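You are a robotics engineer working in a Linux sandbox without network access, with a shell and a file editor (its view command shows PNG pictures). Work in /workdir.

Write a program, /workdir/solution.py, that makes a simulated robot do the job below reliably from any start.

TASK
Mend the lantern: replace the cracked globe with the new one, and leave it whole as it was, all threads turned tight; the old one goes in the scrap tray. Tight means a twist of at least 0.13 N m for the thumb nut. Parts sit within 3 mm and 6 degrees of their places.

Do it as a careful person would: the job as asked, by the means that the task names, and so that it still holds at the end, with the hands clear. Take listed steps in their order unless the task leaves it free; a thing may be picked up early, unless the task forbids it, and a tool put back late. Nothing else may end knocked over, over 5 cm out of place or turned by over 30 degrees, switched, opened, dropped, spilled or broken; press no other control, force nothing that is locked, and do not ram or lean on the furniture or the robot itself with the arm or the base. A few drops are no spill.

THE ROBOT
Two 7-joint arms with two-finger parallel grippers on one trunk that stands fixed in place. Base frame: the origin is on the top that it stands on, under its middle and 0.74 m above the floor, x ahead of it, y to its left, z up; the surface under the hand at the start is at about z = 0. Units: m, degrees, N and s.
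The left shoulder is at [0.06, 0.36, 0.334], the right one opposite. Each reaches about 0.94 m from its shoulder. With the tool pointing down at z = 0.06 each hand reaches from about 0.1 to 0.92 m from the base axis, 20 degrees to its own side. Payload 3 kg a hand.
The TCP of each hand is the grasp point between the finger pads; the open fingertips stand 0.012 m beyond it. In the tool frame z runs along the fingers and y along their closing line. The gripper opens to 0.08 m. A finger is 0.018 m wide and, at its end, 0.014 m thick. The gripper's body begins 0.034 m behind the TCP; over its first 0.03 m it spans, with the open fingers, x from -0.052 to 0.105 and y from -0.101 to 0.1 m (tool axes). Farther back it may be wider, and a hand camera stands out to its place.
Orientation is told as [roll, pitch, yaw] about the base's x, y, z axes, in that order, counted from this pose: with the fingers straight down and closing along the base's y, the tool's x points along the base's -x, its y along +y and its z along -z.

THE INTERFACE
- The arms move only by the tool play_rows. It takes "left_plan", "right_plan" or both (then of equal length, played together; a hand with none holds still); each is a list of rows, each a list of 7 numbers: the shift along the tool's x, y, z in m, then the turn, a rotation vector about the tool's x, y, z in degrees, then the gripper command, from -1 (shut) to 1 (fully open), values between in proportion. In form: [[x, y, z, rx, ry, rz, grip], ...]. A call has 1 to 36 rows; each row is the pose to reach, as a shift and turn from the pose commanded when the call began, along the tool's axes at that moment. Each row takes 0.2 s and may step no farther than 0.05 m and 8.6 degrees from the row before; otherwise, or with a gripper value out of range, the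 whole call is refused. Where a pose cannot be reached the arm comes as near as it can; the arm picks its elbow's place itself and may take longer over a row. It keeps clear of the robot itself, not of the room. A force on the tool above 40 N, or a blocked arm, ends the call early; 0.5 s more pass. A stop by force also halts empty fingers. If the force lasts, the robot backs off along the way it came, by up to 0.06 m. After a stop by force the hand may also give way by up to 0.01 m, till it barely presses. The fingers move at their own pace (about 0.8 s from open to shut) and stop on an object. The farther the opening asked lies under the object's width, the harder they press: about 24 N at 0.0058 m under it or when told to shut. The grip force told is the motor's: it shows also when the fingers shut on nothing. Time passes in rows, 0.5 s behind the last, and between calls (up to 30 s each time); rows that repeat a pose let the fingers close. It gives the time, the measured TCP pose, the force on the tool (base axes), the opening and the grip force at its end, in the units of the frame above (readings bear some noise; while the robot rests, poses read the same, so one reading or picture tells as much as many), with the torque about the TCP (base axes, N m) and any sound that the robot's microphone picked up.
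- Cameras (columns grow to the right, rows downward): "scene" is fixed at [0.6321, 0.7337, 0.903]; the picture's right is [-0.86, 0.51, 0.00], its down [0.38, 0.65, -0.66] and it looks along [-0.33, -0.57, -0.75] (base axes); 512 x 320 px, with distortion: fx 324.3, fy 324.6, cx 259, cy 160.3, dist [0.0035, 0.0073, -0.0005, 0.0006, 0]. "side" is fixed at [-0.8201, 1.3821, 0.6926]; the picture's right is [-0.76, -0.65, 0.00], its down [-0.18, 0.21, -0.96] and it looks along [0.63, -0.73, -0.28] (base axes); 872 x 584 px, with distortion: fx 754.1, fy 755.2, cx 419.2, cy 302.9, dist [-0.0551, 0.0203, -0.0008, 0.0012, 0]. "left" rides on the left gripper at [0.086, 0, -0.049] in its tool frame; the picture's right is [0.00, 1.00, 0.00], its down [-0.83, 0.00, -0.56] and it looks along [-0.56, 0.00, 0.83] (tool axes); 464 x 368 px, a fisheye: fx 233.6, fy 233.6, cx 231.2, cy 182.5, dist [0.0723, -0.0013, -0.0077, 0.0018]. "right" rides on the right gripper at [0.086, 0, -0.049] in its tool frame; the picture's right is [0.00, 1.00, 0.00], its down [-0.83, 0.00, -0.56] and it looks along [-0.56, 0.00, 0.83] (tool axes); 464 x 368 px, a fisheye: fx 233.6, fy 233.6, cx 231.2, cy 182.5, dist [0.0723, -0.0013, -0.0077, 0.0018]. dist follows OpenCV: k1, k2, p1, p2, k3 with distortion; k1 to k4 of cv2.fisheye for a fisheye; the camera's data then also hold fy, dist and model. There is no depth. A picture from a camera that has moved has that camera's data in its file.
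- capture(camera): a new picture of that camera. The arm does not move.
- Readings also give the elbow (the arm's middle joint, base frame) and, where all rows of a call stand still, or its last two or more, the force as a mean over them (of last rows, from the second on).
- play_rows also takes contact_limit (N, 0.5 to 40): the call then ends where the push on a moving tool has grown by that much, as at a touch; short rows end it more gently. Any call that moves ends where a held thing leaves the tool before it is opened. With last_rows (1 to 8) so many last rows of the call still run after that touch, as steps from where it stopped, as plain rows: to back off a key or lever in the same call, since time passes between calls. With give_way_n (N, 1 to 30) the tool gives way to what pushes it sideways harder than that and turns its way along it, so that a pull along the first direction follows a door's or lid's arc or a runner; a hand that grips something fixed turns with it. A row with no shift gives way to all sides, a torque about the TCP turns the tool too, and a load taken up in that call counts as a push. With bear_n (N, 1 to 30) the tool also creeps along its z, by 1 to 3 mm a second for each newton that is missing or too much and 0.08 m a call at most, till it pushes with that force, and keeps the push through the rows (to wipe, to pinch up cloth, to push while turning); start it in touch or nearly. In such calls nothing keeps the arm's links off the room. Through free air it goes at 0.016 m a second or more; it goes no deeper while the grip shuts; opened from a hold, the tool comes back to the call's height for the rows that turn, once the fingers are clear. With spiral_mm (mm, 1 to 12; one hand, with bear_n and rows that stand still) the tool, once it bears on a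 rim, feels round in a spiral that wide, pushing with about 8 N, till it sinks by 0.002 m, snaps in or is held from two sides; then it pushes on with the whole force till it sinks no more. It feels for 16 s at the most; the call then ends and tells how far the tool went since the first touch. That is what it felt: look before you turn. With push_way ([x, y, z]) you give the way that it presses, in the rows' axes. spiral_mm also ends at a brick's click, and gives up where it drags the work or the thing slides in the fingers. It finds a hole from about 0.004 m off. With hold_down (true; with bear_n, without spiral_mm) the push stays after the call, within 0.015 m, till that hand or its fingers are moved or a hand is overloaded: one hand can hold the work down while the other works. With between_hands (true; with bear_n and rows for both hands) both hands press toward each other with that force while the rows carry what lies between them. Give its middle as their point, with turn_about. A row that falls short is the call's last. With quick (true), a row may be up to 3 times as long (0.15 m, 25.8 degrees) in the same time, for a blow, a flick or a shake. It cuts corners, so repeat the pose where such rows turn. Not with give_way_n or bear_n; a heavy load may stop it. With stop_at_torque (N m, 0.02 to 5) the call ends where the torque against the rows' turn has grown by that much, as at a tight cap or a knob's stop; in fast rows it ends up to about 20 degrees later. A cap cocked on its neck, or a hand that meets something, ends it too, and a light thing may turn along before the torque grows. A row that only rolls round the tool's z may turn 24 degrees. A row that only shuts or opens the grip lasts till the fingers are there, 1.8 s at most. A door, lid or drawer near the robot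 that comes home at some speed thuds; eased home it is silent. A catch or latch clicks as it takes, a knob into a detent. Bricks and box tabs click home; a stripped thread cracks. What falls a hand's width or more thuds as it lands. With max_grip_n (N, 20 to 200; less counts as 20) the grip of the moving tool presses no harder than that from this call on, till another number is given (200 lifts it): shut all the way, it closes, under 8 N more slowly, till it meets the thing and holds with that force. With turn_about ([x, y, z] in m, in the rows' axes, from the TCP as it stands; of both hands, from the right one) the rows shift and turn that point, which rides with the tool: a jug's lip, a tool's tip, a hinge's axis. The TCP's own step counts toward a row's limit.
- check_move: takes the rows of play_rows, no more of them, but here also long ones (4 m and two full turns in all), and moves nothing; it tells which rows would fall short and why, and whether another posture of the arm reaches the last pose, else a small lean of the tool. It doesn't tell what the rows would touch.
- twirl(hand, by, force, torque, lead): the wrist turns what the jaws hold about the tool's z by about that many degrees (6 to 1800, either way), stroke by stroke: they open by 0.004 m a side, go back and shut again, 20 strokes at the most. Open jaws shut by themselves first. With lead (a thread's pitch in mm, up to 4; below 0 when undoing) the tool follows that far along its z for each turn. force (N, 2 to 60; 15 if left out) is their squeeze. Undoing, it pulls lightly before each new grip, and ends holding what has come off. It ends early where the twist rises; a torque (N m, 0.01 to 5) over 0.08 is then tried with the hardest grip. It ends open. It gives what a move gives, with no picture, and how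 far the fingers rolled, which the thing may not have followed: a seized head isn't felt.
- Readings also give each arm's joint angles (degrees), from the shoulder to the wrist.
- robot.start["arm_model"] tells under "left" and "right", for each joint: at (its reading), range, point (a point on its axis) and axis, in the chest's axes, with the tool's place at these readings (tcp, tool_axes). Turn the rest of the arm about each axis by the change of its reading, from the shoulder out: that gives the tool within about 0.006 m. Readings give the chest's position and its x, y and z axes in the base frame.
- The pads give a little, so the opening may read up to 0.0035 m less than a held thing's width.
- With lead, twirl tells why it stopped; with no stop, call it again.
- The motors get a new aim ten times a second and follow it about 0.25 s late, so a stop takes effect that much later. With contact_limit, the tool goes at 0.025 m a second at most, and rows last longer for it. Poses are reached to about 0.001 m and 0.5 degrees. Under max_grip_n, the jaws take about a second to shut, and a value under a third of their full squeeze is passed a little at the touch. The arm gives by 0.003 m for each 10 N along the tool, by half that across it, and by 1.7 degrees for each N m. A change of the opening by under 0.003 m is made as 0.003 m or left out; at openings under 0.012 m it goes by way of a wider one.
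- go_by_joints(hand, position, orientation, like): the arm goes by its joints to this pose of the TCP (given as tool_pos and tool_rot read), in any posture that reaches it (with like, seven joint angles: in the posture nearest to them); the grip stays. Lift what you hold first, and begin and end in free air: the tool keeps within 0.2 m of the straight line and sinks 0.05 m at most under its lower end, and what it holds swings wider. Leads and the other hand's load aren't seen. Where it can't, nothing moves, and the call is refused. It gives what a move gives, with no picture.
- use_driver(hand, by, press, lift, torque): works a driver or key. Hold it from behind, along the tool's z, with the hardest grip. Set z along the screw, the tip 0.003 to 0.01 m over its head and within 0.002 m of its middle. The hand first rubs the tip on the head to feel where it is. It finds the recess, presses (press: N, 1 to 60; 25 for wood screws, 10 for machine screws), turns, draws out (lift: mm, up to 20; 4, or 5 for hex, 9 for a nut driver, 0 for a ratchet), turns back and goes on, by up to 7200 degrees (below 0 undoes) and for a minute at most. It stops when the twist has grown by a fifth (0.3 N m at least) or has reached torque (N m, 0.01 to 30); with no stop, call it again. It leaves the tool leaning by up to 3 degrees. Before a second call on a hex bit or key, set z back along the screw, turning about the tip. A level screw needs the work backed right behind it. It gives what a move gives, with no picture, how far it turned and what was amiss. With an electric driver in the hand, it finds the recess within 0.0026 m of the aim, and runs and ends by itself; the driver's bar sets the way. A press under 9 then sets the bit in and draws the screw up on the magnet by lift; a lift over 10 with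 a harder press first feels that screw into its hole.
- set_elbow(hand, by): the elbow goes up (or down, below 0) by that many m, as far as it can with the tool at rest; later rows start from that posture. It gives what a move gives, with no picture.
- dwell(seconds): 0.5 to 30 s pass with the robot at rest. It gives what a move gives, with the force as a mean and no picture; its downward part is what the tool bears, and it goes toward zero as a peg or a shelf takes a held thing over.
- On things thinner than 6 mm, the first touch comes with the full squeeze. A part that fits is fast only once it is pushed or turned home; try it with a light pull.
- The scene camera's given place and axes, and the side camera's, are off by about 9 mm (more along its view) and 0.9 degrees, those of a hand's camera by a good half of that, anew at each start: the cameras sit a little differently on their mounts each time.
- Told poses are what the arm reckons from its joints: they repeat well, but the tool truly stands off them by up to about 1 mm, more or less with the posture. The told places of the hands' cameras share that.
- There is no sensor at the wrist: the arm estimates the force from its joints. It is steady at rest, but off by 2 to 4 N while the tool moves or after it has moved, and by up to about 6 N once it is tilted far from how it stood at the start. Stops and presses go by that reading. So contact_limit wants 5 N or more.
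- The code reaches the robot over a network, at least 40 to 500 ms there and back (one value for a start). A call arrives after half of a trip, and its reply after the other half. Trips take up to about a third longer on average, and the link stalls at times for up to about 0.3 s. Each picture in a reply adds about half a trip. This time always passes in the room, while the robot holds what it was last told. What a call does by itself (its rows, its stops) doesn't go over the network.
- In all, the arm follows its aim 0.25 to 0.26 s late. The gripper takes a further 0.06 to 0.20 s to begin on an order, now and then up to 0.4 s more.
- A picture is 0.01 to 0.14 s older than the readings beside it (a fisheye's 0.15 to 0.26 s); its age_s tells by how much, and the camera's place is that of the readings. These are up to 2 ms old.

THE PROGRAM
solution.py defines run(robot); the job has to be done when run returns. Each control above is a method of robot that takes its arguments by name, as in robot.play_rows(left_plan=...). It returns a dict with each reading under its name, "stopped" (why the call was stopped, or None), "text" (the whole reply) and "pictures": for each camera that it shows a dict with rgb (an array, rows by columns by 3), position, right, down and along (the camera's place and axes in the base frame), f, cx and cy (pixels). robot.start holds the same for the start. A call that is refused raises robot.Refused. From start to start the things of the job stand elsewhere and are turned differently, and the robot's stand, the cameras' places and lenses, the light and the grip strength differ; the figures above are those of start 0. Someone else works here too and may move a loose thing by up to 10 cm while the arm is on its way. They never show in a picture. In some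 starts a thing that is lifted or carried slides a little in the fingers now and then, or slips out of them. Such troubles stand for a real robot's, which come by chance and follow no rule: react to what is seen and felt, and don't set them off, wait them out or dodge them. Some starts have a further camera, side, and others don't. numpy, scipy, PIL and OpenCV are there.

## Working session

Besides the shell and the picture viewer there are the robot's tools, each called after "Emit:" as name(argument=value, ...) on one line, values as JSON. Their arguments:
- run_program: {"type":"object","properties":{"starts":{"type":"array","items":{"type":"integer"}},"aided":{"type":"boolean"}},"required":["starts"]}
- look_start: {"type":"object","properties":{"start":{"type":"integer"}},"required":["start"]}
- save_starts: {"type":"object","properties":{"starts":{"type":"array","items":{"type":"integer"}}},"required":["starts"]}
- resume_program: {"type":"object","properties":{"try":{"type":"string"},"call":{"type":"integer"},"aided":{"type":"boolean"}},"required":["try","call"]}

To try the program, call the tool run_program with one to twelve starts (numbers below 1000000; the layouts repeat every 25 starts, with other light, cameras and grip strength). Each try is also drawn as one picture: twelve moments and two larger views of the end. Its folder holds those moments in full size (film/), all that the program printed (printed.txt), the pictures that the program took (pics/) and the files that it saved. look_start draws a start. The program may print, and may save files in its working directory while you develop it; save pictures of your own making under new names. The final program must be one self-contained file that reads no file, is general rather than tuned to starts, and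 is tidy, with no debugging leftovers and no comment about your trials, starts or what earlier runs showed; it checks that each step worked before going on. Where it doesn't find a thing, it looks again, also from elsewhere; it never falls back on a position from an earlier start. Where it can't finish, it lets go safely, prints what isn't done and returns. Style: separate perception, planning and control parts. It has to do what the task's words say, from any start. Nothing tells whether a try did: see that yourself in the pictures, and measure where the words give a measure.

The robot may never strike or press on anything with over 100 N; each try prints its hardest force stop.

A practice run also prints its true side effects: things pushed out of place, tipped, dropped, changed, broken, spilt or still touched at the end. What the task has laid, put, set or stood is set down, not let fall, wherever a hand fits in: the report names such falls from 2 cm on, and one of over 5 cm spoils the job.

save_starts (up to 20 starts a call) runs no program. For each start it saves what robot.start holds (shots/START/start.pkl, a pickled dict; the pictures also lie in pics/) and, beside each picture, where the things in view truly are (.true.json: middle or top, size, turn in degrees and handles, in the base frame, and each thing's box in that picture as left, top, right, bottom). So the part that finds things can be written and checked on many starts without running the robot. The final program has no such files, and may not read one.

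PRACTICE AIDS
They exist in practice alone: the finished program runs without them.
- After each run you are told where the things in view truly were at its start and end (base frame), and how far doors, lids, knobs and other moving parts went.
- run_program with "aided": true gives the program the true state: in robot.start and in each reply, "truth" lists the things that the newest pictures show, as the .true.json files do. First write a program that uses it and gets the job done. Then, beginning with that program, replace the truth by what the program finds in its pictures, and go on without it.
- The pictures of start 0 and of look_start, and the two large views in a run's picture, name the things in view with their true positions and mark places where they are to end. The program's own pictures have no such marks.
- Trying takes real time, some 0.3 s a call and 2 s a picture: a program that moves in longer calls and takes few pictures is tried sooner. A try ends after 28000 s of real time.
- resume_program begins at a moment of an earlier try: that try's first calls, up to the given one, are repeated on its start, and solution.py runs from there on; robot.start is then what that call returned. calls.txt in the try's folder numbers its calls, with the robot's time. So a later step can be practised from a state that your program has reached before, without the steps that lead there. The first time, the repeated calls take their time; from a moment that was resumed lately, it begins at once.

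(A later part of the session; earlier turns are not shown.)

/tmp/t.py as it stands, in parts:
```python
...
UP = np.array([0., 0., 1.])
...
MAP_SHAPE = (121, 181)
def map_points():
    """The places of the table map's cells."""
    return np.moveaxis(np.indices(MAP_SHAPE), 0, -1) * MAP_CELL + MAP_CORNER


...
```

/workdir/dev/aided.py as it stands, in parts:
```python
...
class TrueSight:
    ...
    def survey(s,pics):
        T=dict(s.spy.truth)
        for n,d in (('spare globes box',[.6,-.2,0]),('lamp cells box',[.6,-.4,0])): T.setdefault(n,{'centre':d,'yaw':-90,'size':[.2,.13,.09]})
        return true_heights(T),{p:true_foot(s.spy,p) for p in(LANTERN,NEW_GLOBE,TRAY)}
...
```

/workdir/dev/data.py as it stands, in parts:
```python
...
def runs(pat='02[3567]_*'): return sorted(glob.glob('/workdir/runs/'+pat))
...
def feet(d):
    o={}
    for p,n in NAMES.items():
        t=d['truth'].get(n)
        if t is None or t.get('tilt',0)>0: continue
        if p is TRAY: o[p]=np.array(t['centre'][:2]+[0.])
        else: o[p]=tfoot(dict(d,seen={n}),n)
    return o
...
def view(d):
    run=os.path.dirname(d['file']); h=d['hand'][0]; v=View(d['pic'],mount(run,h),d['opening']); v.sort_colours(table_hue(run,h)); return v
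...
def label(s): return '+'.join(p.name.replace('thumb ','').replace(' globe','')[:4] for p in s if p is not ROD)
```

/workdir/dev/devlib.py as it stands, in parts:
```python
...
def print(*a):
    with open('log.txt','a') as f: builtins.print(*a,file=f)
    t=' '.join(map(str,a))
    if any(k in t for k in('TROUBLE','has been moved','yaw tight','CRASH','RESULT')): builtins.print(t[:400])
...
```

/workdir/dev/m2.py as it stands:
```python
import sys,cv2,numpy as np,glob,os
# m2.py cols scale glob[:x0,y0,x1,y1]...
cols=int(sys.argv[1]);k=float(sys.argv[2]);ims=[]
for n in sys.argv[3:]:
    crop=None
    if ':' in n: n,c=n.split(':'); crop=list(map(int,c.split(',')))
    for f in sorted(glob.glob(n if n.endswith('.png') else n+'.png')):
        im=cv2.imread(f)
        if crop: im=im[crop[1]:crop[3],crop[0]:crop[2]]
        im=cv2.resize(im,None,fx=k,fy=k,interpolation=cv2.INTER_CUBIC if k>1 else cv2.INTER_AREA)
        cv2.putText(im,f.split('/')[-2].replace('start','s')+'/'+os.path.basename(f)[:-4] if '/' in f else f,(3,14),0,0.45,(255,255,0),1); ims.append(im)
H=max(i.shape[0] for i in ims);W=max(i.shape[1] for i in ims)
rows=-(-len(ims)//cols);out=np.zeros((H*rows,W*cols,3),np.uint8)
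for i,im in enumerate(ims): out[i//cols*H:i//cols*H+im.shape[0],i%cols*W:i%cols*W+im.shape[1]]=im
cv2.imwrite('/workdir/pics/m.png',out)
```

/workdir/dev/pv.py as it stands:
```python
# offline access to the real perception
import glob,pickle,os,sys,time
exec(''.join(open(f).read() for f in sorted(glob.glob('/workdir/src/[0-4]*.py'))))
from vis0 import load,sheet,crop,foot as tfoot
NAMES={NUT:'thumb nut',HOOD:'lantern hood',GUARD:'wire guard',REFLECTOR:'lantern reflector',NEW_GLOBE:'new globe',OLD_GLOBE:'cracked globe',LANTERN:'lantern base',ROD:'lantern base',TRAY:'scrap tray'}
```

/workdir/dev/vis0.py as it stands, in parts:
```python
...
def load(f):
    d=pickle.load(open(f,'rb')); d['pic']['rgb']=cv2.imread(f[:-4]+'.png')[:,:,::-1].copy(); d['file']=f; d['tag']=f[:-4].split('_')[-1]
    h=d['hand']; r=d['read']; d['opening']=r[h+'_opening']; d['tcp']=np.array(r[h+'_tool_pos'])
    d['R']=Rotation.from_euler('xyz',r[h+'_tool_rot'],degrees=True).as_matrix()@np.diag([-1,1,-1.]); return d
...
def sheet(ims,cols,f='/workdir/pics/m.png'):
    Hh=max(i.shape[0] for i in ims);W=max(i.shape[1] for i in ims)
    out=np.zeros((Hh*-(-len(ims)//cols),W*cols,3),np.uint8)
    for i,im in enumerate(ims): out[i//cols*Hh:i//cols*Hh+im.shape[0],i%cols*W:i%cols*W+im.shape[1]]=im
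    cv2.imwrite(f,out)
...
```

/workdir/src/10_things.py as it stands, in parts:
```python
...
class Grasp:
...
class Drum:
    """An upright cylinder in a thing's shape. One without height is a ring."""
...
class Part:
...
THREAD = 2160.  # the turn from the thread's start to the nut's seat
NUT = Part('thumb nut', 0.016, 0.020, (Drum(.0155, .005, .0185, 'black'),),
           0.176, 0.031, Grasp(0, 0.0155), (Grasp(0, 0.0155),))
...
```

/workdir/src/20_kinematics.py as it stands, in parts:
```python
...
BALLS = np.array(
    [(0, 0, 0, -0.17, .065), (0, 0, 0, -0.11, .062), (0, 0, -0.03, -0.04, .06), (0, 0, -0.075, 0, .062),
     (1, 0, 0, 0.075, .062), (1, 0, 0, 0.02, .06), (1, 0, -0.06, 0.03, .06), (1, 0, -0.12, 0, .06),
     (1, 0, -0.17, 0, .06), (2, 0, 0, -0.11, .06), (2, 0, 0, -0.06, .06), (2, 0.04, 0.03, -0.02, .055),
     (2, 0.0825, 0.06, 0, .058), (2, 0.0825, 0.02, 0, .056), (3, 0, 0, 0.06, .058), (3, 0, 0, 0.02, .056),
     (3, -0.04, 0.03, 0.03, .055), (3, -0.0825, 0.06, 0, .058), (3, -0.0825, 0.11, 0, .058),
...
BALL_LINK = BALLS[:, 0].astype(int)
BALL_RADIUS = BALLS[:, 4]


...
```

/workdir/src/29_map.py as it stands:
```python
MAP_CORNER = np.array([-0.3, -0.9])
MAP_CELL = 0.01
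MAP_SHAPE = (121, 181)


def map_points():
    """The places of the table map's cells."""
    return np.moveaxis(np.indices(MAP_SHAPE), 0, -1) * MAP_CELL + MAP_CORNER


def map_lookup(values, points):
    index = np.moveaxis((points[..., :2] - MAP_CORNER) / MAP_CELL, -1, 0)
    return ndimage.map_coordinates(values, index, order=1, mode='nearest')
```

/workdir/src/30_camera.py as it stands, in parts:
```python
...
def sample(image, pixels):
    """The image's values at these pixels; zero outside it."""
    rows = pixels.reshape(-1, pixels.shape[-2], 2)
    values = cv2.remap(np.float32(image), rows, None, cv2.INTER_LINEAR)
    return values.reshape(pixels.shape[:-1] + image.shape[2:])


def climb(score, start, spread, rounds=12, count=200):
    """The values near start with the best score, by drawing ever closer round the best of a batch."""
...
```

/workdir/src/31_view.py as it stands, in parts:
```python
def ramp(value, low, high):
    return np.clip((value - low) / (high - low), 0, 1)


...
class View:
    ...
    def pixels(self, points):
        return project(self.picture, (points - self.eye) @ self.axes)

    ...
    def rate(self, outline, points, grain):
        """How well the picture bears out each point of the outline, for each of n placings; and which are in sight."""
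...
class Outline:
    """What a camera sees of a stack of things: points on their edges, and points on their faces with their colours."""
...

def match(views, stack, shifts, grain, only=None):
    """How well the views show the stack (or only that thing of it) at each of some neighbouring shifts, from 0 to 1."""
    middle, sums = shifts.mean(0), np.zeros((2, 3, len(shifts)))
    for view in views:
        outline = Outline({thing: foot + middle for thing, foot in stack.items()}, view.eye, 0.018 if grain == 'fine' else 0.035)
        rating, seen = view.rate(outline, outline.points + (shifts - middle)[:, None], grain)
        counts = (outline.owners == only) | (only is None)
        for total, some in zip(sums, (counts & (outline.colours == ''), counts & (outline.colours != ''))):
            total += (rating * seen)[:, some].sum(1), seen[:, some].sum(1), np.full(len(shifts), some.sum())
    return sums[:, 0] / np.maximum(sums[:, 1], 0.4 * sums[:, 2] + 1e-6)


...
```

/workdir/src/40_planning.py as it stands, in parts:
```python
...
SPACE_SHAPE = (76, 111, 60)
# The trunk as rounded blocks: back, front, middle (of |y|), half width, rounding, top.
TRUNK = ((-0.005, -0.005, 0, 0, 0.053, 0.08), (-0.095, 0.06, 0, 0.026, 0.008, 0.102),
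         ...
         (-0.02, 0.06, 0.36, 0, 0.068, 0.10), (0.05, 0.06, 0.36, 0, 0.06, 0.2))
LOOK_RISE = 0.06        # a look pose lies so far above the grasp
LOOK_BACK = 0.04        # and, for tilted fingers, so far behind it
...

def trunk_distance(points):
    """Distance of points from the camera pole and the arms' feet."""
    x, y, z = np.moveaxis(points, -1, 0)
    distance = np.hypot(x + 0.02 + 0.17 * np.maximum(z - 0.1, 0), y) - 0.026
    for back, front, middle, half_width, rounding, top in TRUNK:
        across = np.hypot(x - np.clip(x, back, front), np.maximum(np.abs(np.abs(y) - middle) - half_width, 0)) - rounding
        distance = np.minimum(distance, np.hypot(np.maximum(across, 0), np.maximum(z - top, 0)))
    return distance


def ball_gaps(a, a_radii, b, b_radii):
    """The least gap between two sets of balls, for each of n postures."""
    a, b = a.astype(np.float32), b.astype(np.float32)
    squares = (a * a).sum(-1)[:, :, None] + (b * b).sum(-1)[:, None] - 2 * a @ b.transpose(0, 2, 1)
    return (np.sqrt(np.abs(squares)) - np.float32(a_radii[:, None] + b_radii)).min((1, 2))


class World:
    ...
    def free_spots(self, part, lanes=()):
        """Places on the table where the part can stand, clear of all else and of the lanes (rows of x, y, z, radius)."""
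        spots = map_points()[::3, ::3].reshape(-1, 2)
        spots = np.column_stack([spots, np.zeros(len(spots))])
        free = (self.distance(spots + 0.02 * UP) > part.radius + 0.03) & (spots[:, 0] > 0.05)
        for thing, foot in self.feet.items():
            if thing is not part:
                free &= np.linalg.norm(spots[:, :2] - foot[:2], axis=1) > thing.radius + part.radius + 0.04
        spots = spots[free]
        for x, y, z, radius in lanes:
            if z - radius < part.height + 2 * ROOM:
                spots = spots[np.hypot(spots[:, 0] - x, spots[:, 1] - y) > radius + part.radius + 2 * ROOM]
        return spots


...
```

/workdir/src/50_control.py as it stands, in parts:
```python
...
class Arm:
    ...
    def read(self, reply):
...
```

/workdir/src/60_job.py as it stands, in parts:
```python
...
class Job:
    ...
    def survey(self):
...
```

View /workdir/pics/m.png

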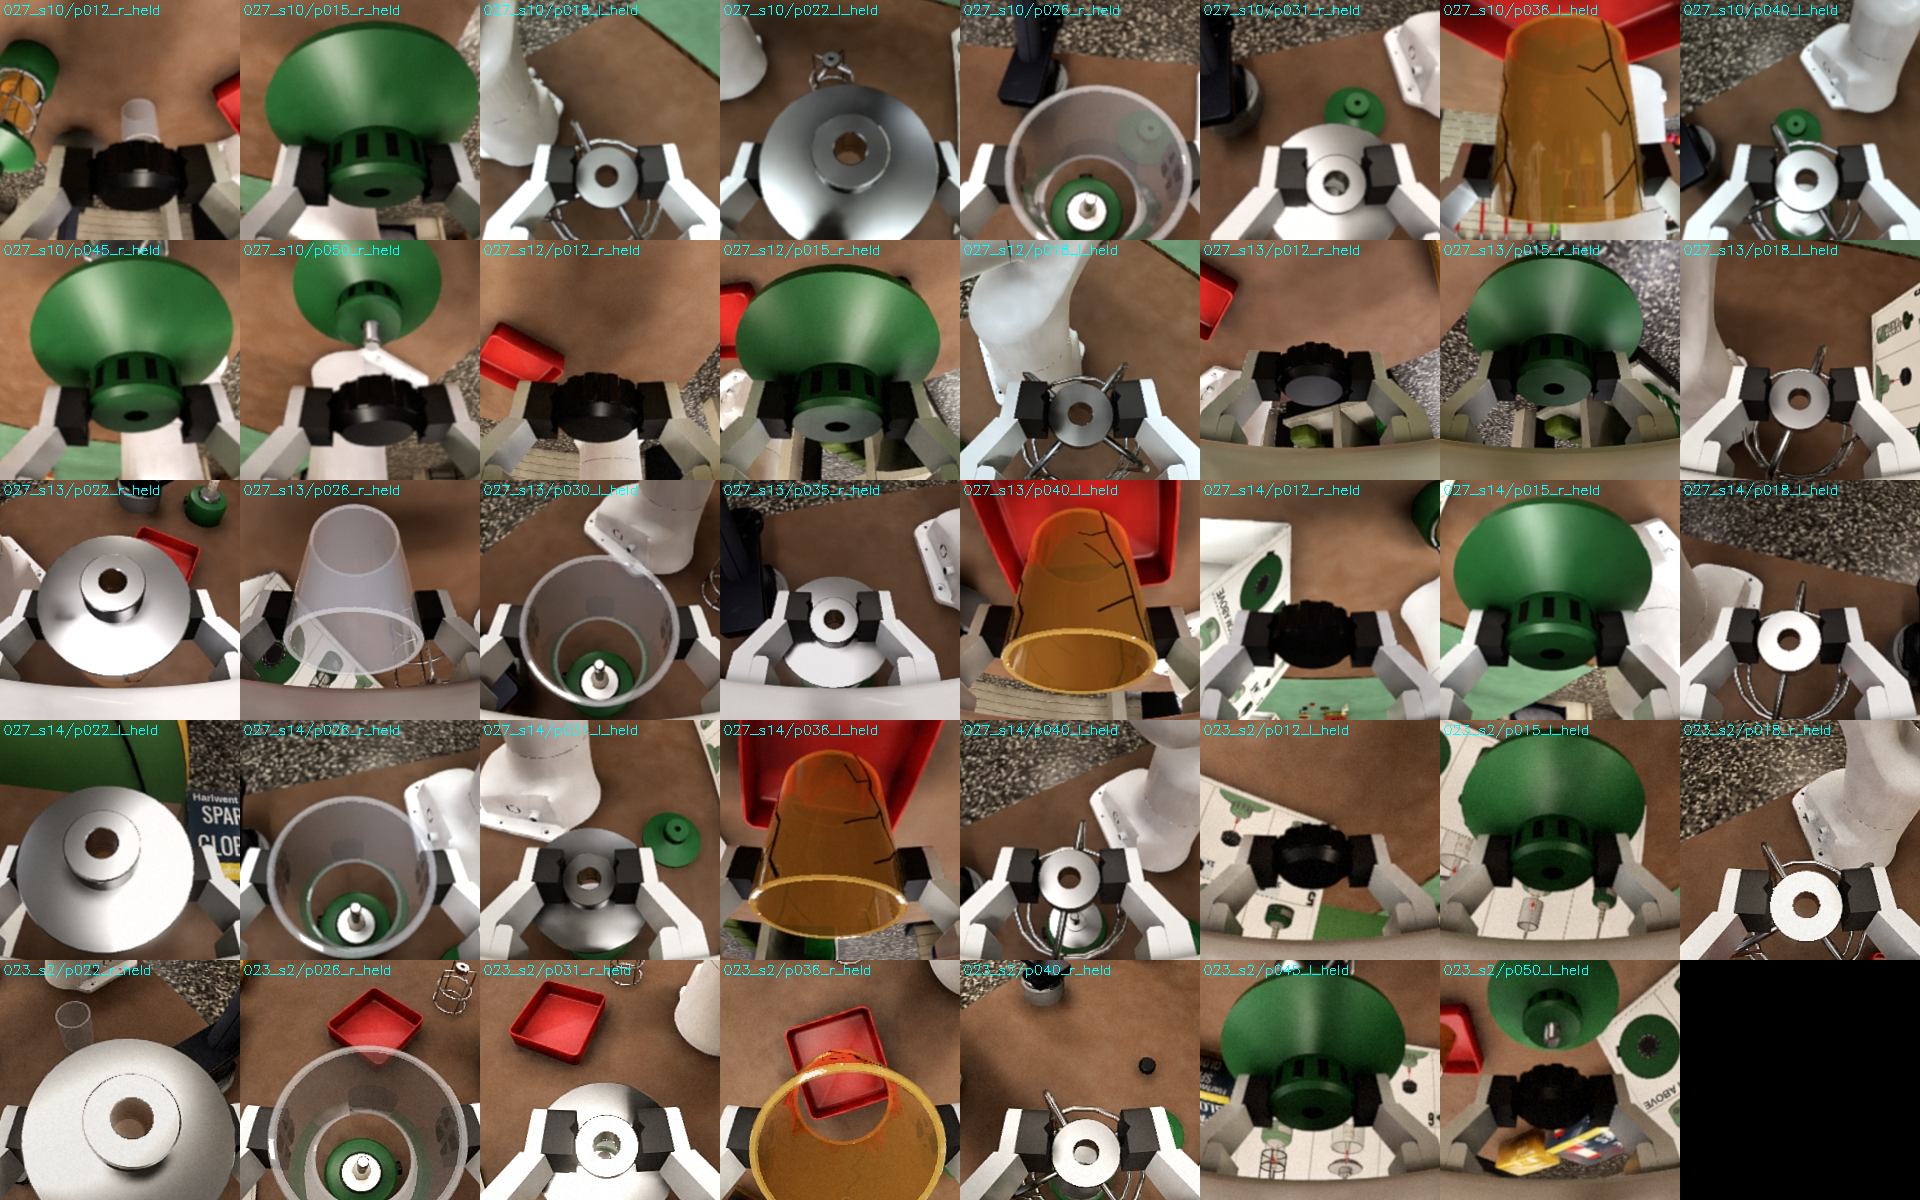

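```bash
cd /workdir && python3 - <<'E'
s=open('src/10_things.py').read()
a=s.index('NUT = Part')
s=s[:a]+'''NUT = Part('thumb nut', 0.016, 0.020, (Drum(.0155, .006, .016, 'black'), Drum(.012, .02, .02)),
           0.176, 0.031, Grasp(0, 0.0155), (Grasp(0, 0.0155),))
HOOD = Part('hood', 0.046, 0.036,
            (Drum(.046, .002, .006, 'green'), Drum(.018, .02, .034, 'green'), Drum(.016, .036, .036), Drum(.0043, .036, .036)),
            0.140, 0.0355, Grasp(0, 0.032), (Grasp(0, 0.032),))
GUARD = Part('guard', 0.0375, 0.097,
             (Drum(.0128, .085, .097, 'pale'), Drum(.0043, .097, .097),
              *(Drum(radius, height, height) for radius in (.033, .036) for height in (.003, .045))),
             0.052, 0.0253, Grasp(75, 0.101, 0.002), (Grasp(0, 0.104),))
REFLECTOR = Part('reflector', 0.029, 0.021,
                 (Drum(.0288, .0093, .0093, 'pale'), Drum(.0108, .012, .021, 'pale'), Drum(.0045, .021, .021)),
                 0.115, 0.0215, Grasp(75, 0.023, 0.002), (Grasp(0, 0.023),))
NEW_GLOBE = Part('new globe', 0.028, 0.070, (Drum(.0281, 0, .07, 'glass'), Drum(.0255, .07, .07)),
                 0.052, 0.0555, Grasp(75, 0.053, 0.003),
                 (Grasp(0, 0.057), Grasp(20, 0.057), Grasp(40, 0.057, 0.002), Grasp(-25, 0.057)))
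OLD_GLOBE = replace(NEW_GLOBE, name='cracked globe', shape=(Drum(.0281, 0, .07, 'amber'), Drum(.0255, .07, .07)))
LANTERN = Part('lantern', 0.05, 0.06, (Drum(.0443, .002, .04, 'green'),))
ROD = Part('rod', 0.006, 0.19, (Drum(.008, .07, .11, 'pale'), Drum(.0035, .11, .19, 'pale')))
TRAY = Part('tray', 0.088, 0.035, (Drum(.068, .03, .03, 'red'),))


'''
open('src/10_things.py','w').write(s)
E
cd dev && cat > t_map0.py <<'E'
from data import *
ims=[]
for run in runs('027_*')+runs('023_*')[:3]:
    vs=[view(load(f)) for f in sorted(glob.glob(run+'/p*survey.pkl'))]
    P=np.dstack([map_points(),np.zeros(MAP_SHAPE)]); C=[];T=[];N=[]
    for v in vs:
        U=v.pixels(P); n=sample(v.clear,U)>.99; c=sample(v.picture['rgb'],U); c[~n]=np.nan; C.append(c); T.append(sample(v.colours['table'],U)*n); N.append(n)
    import warnings; warnings.simplefilter('ignore')
    C=np.nan_to_num(np.nanmedian(C,0)).astype(np.uint8)[...,::-1]; fr=np.sum(T,0)/np.maximum(np.sum(N,0),1)
    im=np.hstack([C,np.uint8(np.dstack([fr,fr,fr])*255)])[::-1,::-1]; im=cv2.resize(im,None,fx=1.75,fy=1.75,interpolation=0); cv2.putText(im,run[-11:],(3,14),0,.5,(0,255,255)); ims.append(im)
sheet(ims,3)
E
python3 t_map0.py; cp ../pics/m.png ../pics/a.png; cd ..; python3 dev/m2.py 4 0.55 'shots/1[0-9]/pics/*side' 'shots/[0-9]/pics/*side'
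```

```text
(no output)
```

View /workdir/pics/a.png

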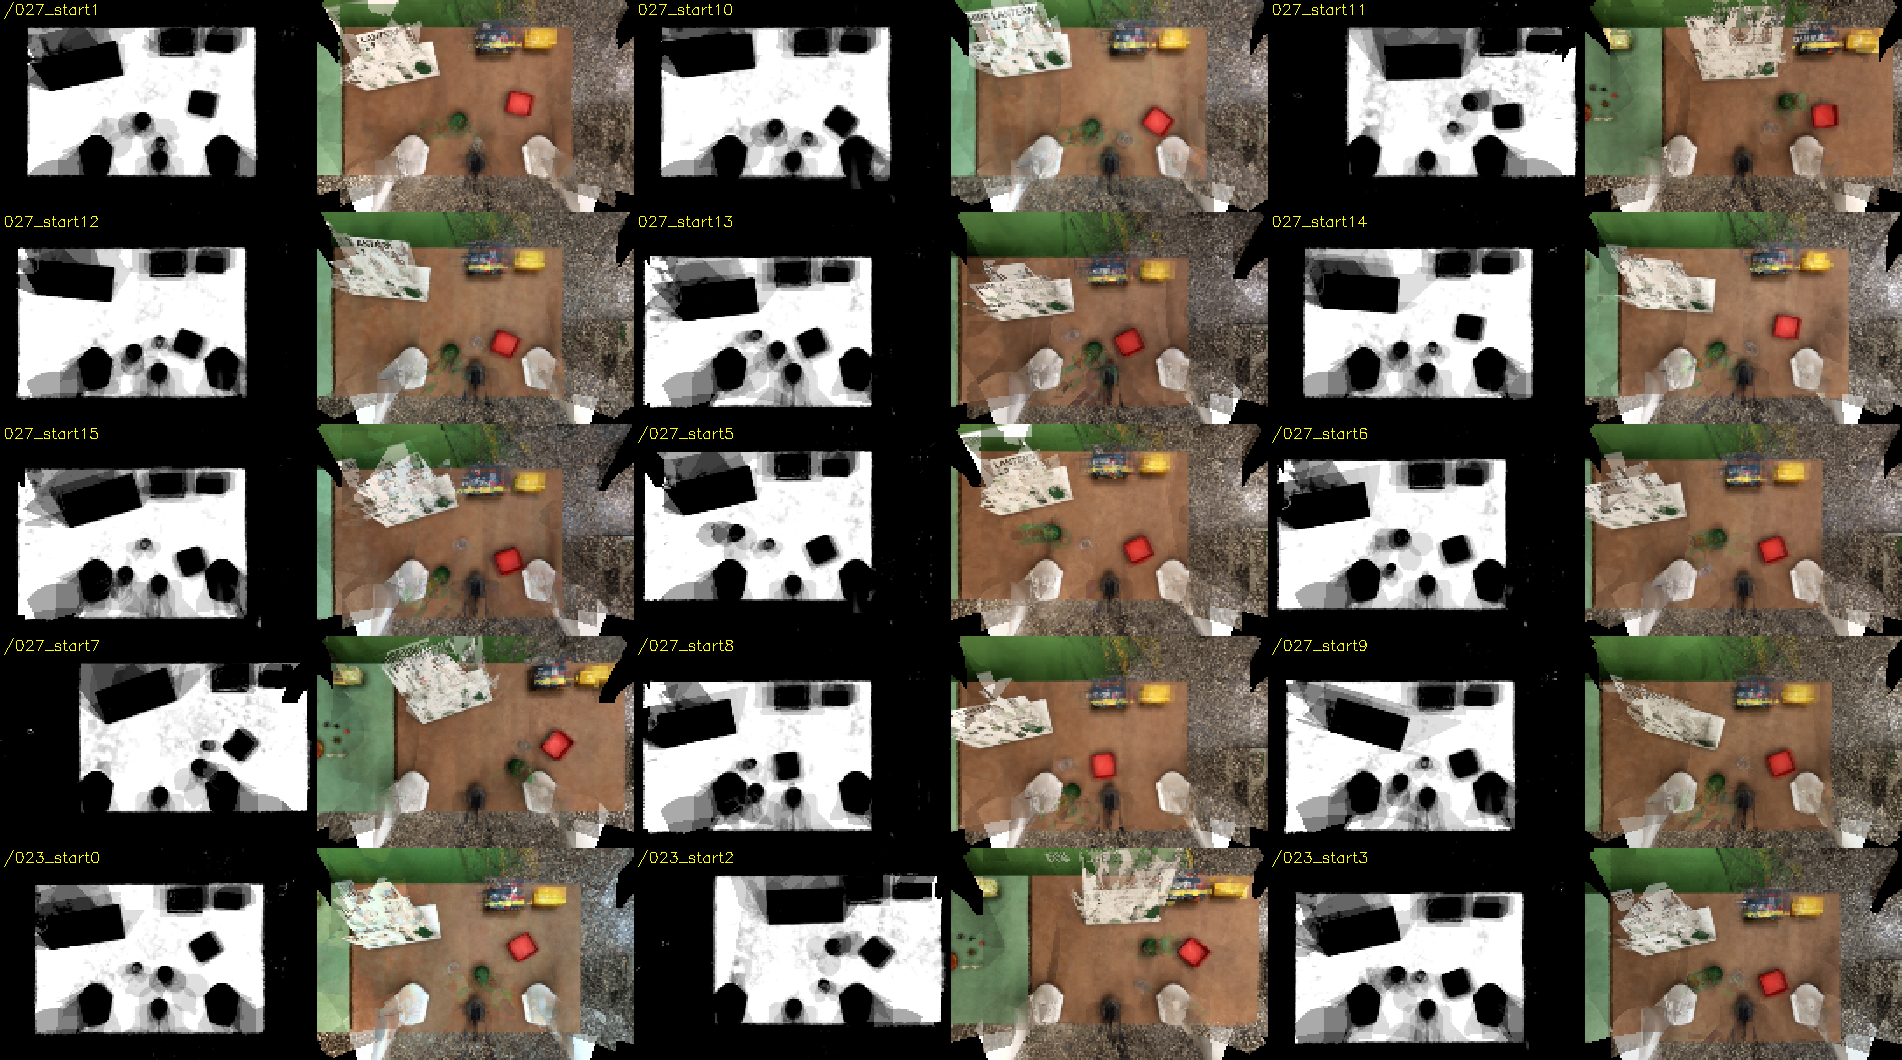

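View /workdir/pics/m.png

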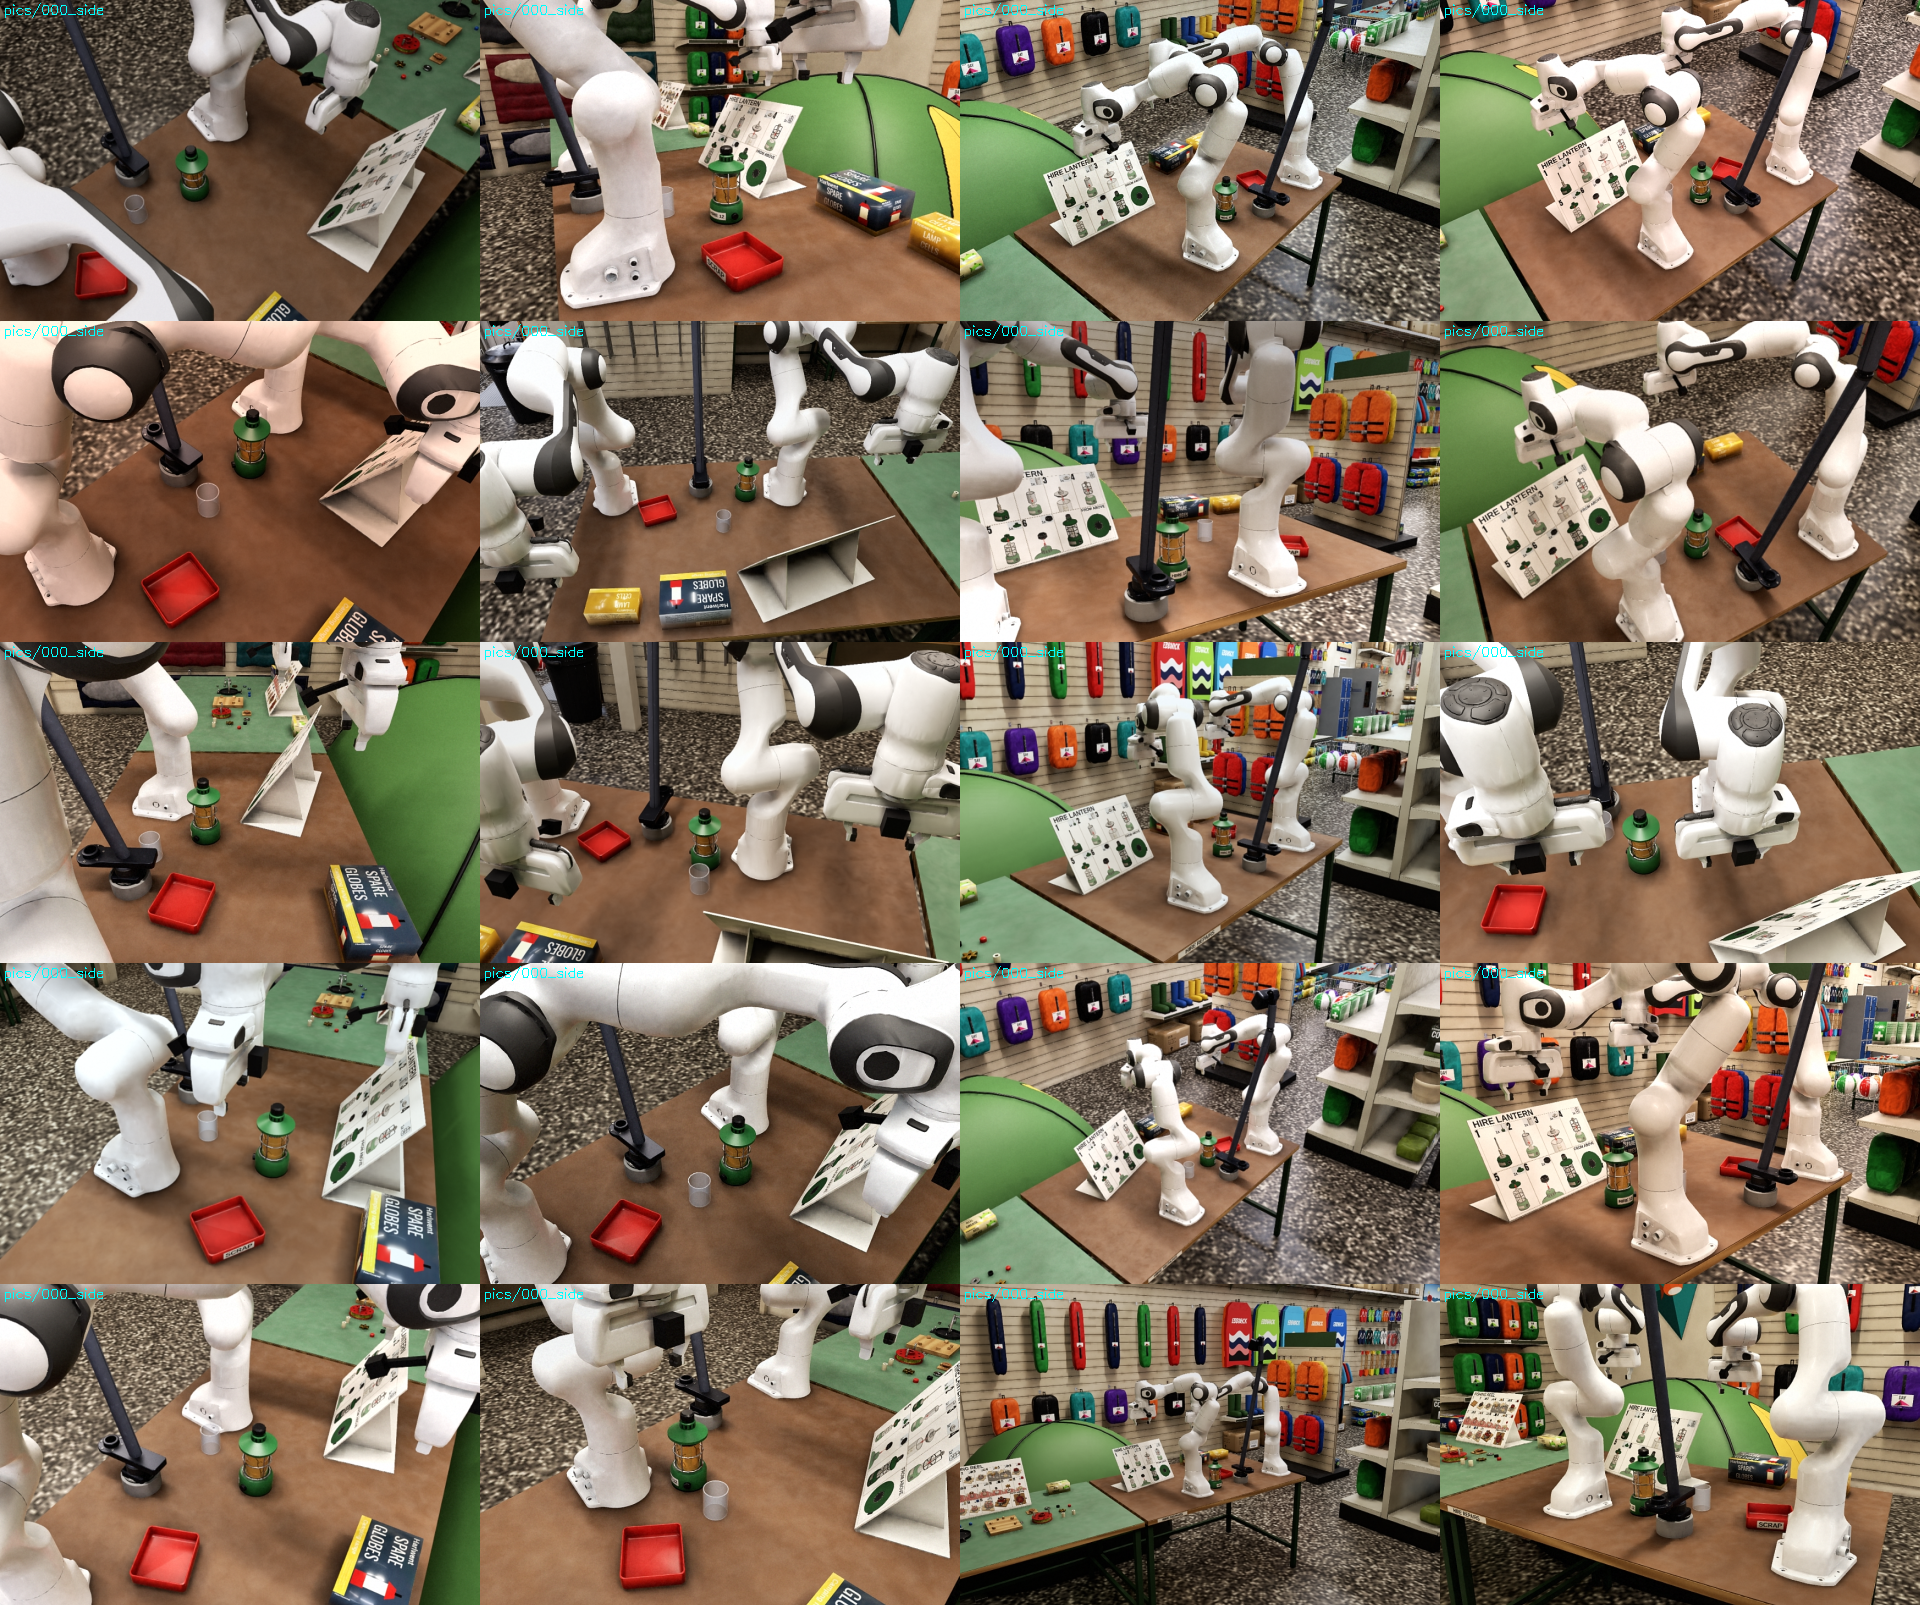

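```bash
cd /workdir && python3 - <<'E'
s=open('src/31_view.py').read()
a=s.index('def match(')
s=s[:a]+'''def match(views, stack, moves, grain, only=None):
    """How well the views show the stack, or only that thing of it, after each of some similar moves.

    A move is a shift, which may be followed by a lean about the TCP (a rotation vector).
    """
    middle, sums = moves[:, :3].mean(0), np.zeros((2, 3, len(moves)))
    for view in views:
        outline = Outline({thing: foot + middle for thing, foot in stack.items()}, view.eye, SPACING[grain])
        points = outline.points + (moves[:, None, :3] - middle)
        if moves.shape[1] > 3:
            points = view.tcp + (points - view.tcp) @ Rotation.from_rotvec(-moves[:, 3:]).as_matrix()
        rating, seen = view.rate(outline, points, grain)
        counts = (outline.owners == only) | (only is None)
        for total, some in zip(sums, (counts & (outline.colours == ''), counts & (outline.colours != ''))):
            total += (rating * seen)[:, some].sum(1), seen[:, some].sum(1), np.full(len(moves), some.sum())
    edges, colours = sums[:, 0] / np.maximum(sums[:, 1], 0.4 * sums[:, 2] + 1e-6)
    return edges + 0.4 * colours if sums[0, 2, 0] else colours


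def grid(reach, step):
    """Level shifts that fill a square."""
    ticks = np.arange(-reach, reach + step / 2, step)
    return np.stack(np.meshgrid(ticks, ticks, [0.]), -1).reshape(-1, 3)


def best_shifts(views, stack, shifts, tile, count):
    """The shifts at which the stack is most likely, each the best of a square of that width."""
    tiles = np.unique(np.round(shifts / tile), axis=0, return_inverse=True)[1]
    found = []
    for some in (shifts[tiles == index] for index in np.unique(tiles)):
        scores = match(views, stack, some, 'coarse')
        found.append((scores.max(), some[scores.argmax()]))
    return [shift for _, shift in sorted(found, key=lambda entry: -entry[0])[:count]]


'''
s=s.replace('def ramp(','''SPACING = {'fine': 0.018, 'coarse': 0.035}    # radians between the points of an outline


def ramp(''')
open('src/31_view.py','w').write(s)
E
git -C /workdir status >/dev/null 2>&1 || true
cat > src/32_map.py <<'E'
# ---------------------------------------------------------------- perception: the table

MAP_CORNER = np.array([-0.3, -0.9])
MAP_CELL = 0.01
MAP_SHAPE = (121, 181)
TALL, LOW, BEYOND = 0.28, 0.12, 0.06    # the most that stands up: a paper sign, other clutter, things off the table


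def map_points():
    """The places of the table map's cells."""
    return np.dstack([np.moveaxis(np.indices(MAP_SHAPE), 0, -1) * MAP_CELL + MAP_CORNER, np.zeros(MAP_SHAPE)])


def map_lookup(values, points):
    index = np.moveaxis((points[..., :2] - MAP_CORNER) / MAP_CELL, -1, 0)
    return ndimage.map_coordinates(values, index, order=1, mode='nearest')


def map_distance(cells):
    """How far each cell is from the nearest of these."""
    return ndimage.distance_transform_edt(~cells) * MAP_CELL if cells.any() else np.ones(MAP_SHAPE)


def usual_hue(views):
    """The commonest hue of the table top between the arms."""
    ground = grid(0.2, 0.01) + [0.3, 0, 0]
    hues = np.concatenate([sample(view.hue, view.pixels(ground))[sample(view.clear, view.pixels(ground)) > 0.99] for view in views])
    hue = np.median(hues, 0)
    for _ in range(5):
        hue = hues[np.linalg.norm(hues - hue, axis=1) < 0.1].mean(0)
    return hue


def colour_votes(views, colour, points):
    """How many of the views show this colour at each point, and how many show the point at all."""
    votes = [sample(np.dstack([view.colours[colour] * view.clear, view.clear]), view.pixels(points)) for view in views]
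    return np.moveaxis(np.sum(votes, 0), -1, 0)


def table_top(views):
    """The cells within the table's edges."""
    labels = ndimage.label(ndimage.binary_opening(colour_votes(views, 'table', map_points())[0] > 0.8, iterations=2))[0]
    bare = labels == 1 + np.bincount(labels.ravel(), minlength=2)[1:].argmax()
    rows, columns = np.nonzero(bare)
    return cv2.fillConvexPoly(np.zeros(MAP_SHAPE, np.uint8), cv2.convexHull(np.column_stack([columns, rows])), 1) > 0


def clutter_heights(views, top, feet):
    """How high things may stand in each cell, apart from the robot and those with known feet.

    Space is empty where a camera sees the bare table through it.
    """
    ground = map_points()
    heights = np.zeros(MAP_SHAPE)
    for height in np.arange(0, TALL, 0.02):
        full = colour_votes(views, 'table', ground + height * UP)[0] < 0.7
        heights[ndimage.binary_opening(full, np.ones((2, 2)))] = height + 0.02
    known = trunk_distance(ground) < 0.1
    for thing, foot in feet.items():
        known |= np.linalg.norm((ground - foot)[..., :2], axis=-1) < thing.radius + 0.04
    (bare, seen), pale = colour_votes(views, 'table', ground), colour_votes(views, 'pale', ground)[0]
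    paper = ndimage.binary_opening(top & ~known & (bare < 0.7) & (ndimage.uniform_filter(pale / (seen + 0.01), 5) > 0.5), iterations=2)
    limit = np.where(map_distance(paper) < 0.12, TALL, np.where(map_distance(top) < 0.04, LOW, BEYOND))
    return np.minimum(heights, limit) * ~known


E
rm src/29_map.py
python3 - <<'E'
import re
p=open('/workdir/src/40_planning.py').read(); k=open('/workdir/src/20_kinematics.py').read()
a=p.index('# The trunk as rounded'); b=p.index('LOOK_RISE ='); T=p[a:b]; p=p[:a]+p[b:]
a=p.index('def trunk_distance'); b=p.index('def ball_gaps'); F=p[a:b]; p=p[:a]+p[b:]
k=k.replace("BALL_RADIUS = BALLS[:, 4]\n","BALL_RADIUS = BALLS[:, 4]\n"+T)+F
p=p.replace("""        spots = map_points()[::3, ::3].reshape(-1, 2)
        spots = np.column_stack([spots, np.zeros(len(spots))])
""","""        spots = map_points()[::3, ::3].reshape(-1, 3)
""")
open('/workdir/src/40_planning.py','w').write(p); open('/workdir/src/20_kinematics.py','w').write(k)
E
cd dev && cat > t_map.py <<'E'
from data import *
ims=[]
for run in runs('027_*')+runs('023_*')[:3]:
    ds=[load(f) for f in sorted(glob.glob(run+'/p*survey.pkl'))]; vs=[view(d) for d in ds]; F=feet(ds[-1])
    t=time.time(); top=table_top(vs); P=map_points(); found={}; msg=''
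    G=grid(.9,.005)+[.3,0,0]; G=G[map_lookup(np.float32(top),G)>.5]
    for p,s,col,h in((LANTERN,(LANTERN,ROD,OLD_GLOBE,REFLECTOR,GUARD,HOOD,NUT),'green',.15),(TRAY,(TRAY,),'red',.03),(NEW_GLOBE,(NEW_GLOBE,),'glass',.02)):
        s={q:(q.seat if p is LANTERN else 0)*UP for q in s}
        a,n=colour_votes(vs,'table',P+.0*UP); keep=ndimage.binary_dilation(a<.7*n,iterations=2)
        c=best_shifts(vs,s,G[map_lookup(np.float32(keep),G)>.5],.1,4); r=[]
        for b in c:
            b=climb(lambda X:match(vs,s,np.c_[X,0*X[:,0]],'coarse'),b[:2],[.004,.004],4,50); b=np.r_[b,0]; r.append((match(vs,s,b[None],'coarse')[0],b))
        r.sort(key=lambda e:-e[0]); found[p]=r[0][1]; other=max([e[0] for e in r if np.linalg.norm(e[1]-r[0][1])>.04]+[0])
        msg+=f' {p.name[:4]} {((r[0][1]-F[p])[:2]*1e3).round()} {r[0][0]:.2f}/{other:.2f}'
    Hh=clutter_heights(vs,top,found); print(run[-11:],msg,round(time.time()-t,1),flush=True)
    im=cv2.applyColorMap(np.uint8(Hh/.28*255),cv2.COLORMAP_VIRIDIS); im[trunk_distance(P)<0.005]=255
    for p,f in found.items(): im[np.linalg.norm(P-f,axis=-1)<p.radius]=(0,0,255)
    for n in('leaflet','spare globes box','lamp cells box'):
        t=ds[-1]['truth'].get(n)
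        if t:
            a=np.radians(t['yaw']); d=P[...,:2]-t['centre'][:2]; u=d@[np.cos(a),np.sin(a)]; v=d@[-np.sin(a),np.cos(a)]; m=(abs(u)<t['size'][0]/2)&(abs(v)<t['size'][1]/2); im[m&~ndimage.binary_erosion(m)]=(255,0,255)
    im=cv2.resize(im[::-1,::-1],None,fx=2.5,fy=2.5,interpolation=0); cv2.putText(im,run[-11:],(3,14),0,.5,(0,0,255)); ims.append(im)
sheet(ims,4)
E
python3 t_map.py
```

```text
Traceback (most recent call last):
  File "/workdir/dev/t_map.py", line 14, in <module>
    msg+=f' {p.name[:4]} {((r[0][1]-F[p])[:2]*1e3).round()} {r[0][0]:.2f}/{other:.2f}'
                                    ~^^^
KeyError: Part(name='tray', radius=0.088, height=0.035, shape=(Drum(radius=0.068, bottom=0.03, top=0.03, colour='red'),), seat=0.0, width=0.0, fit=None, loose=())
```

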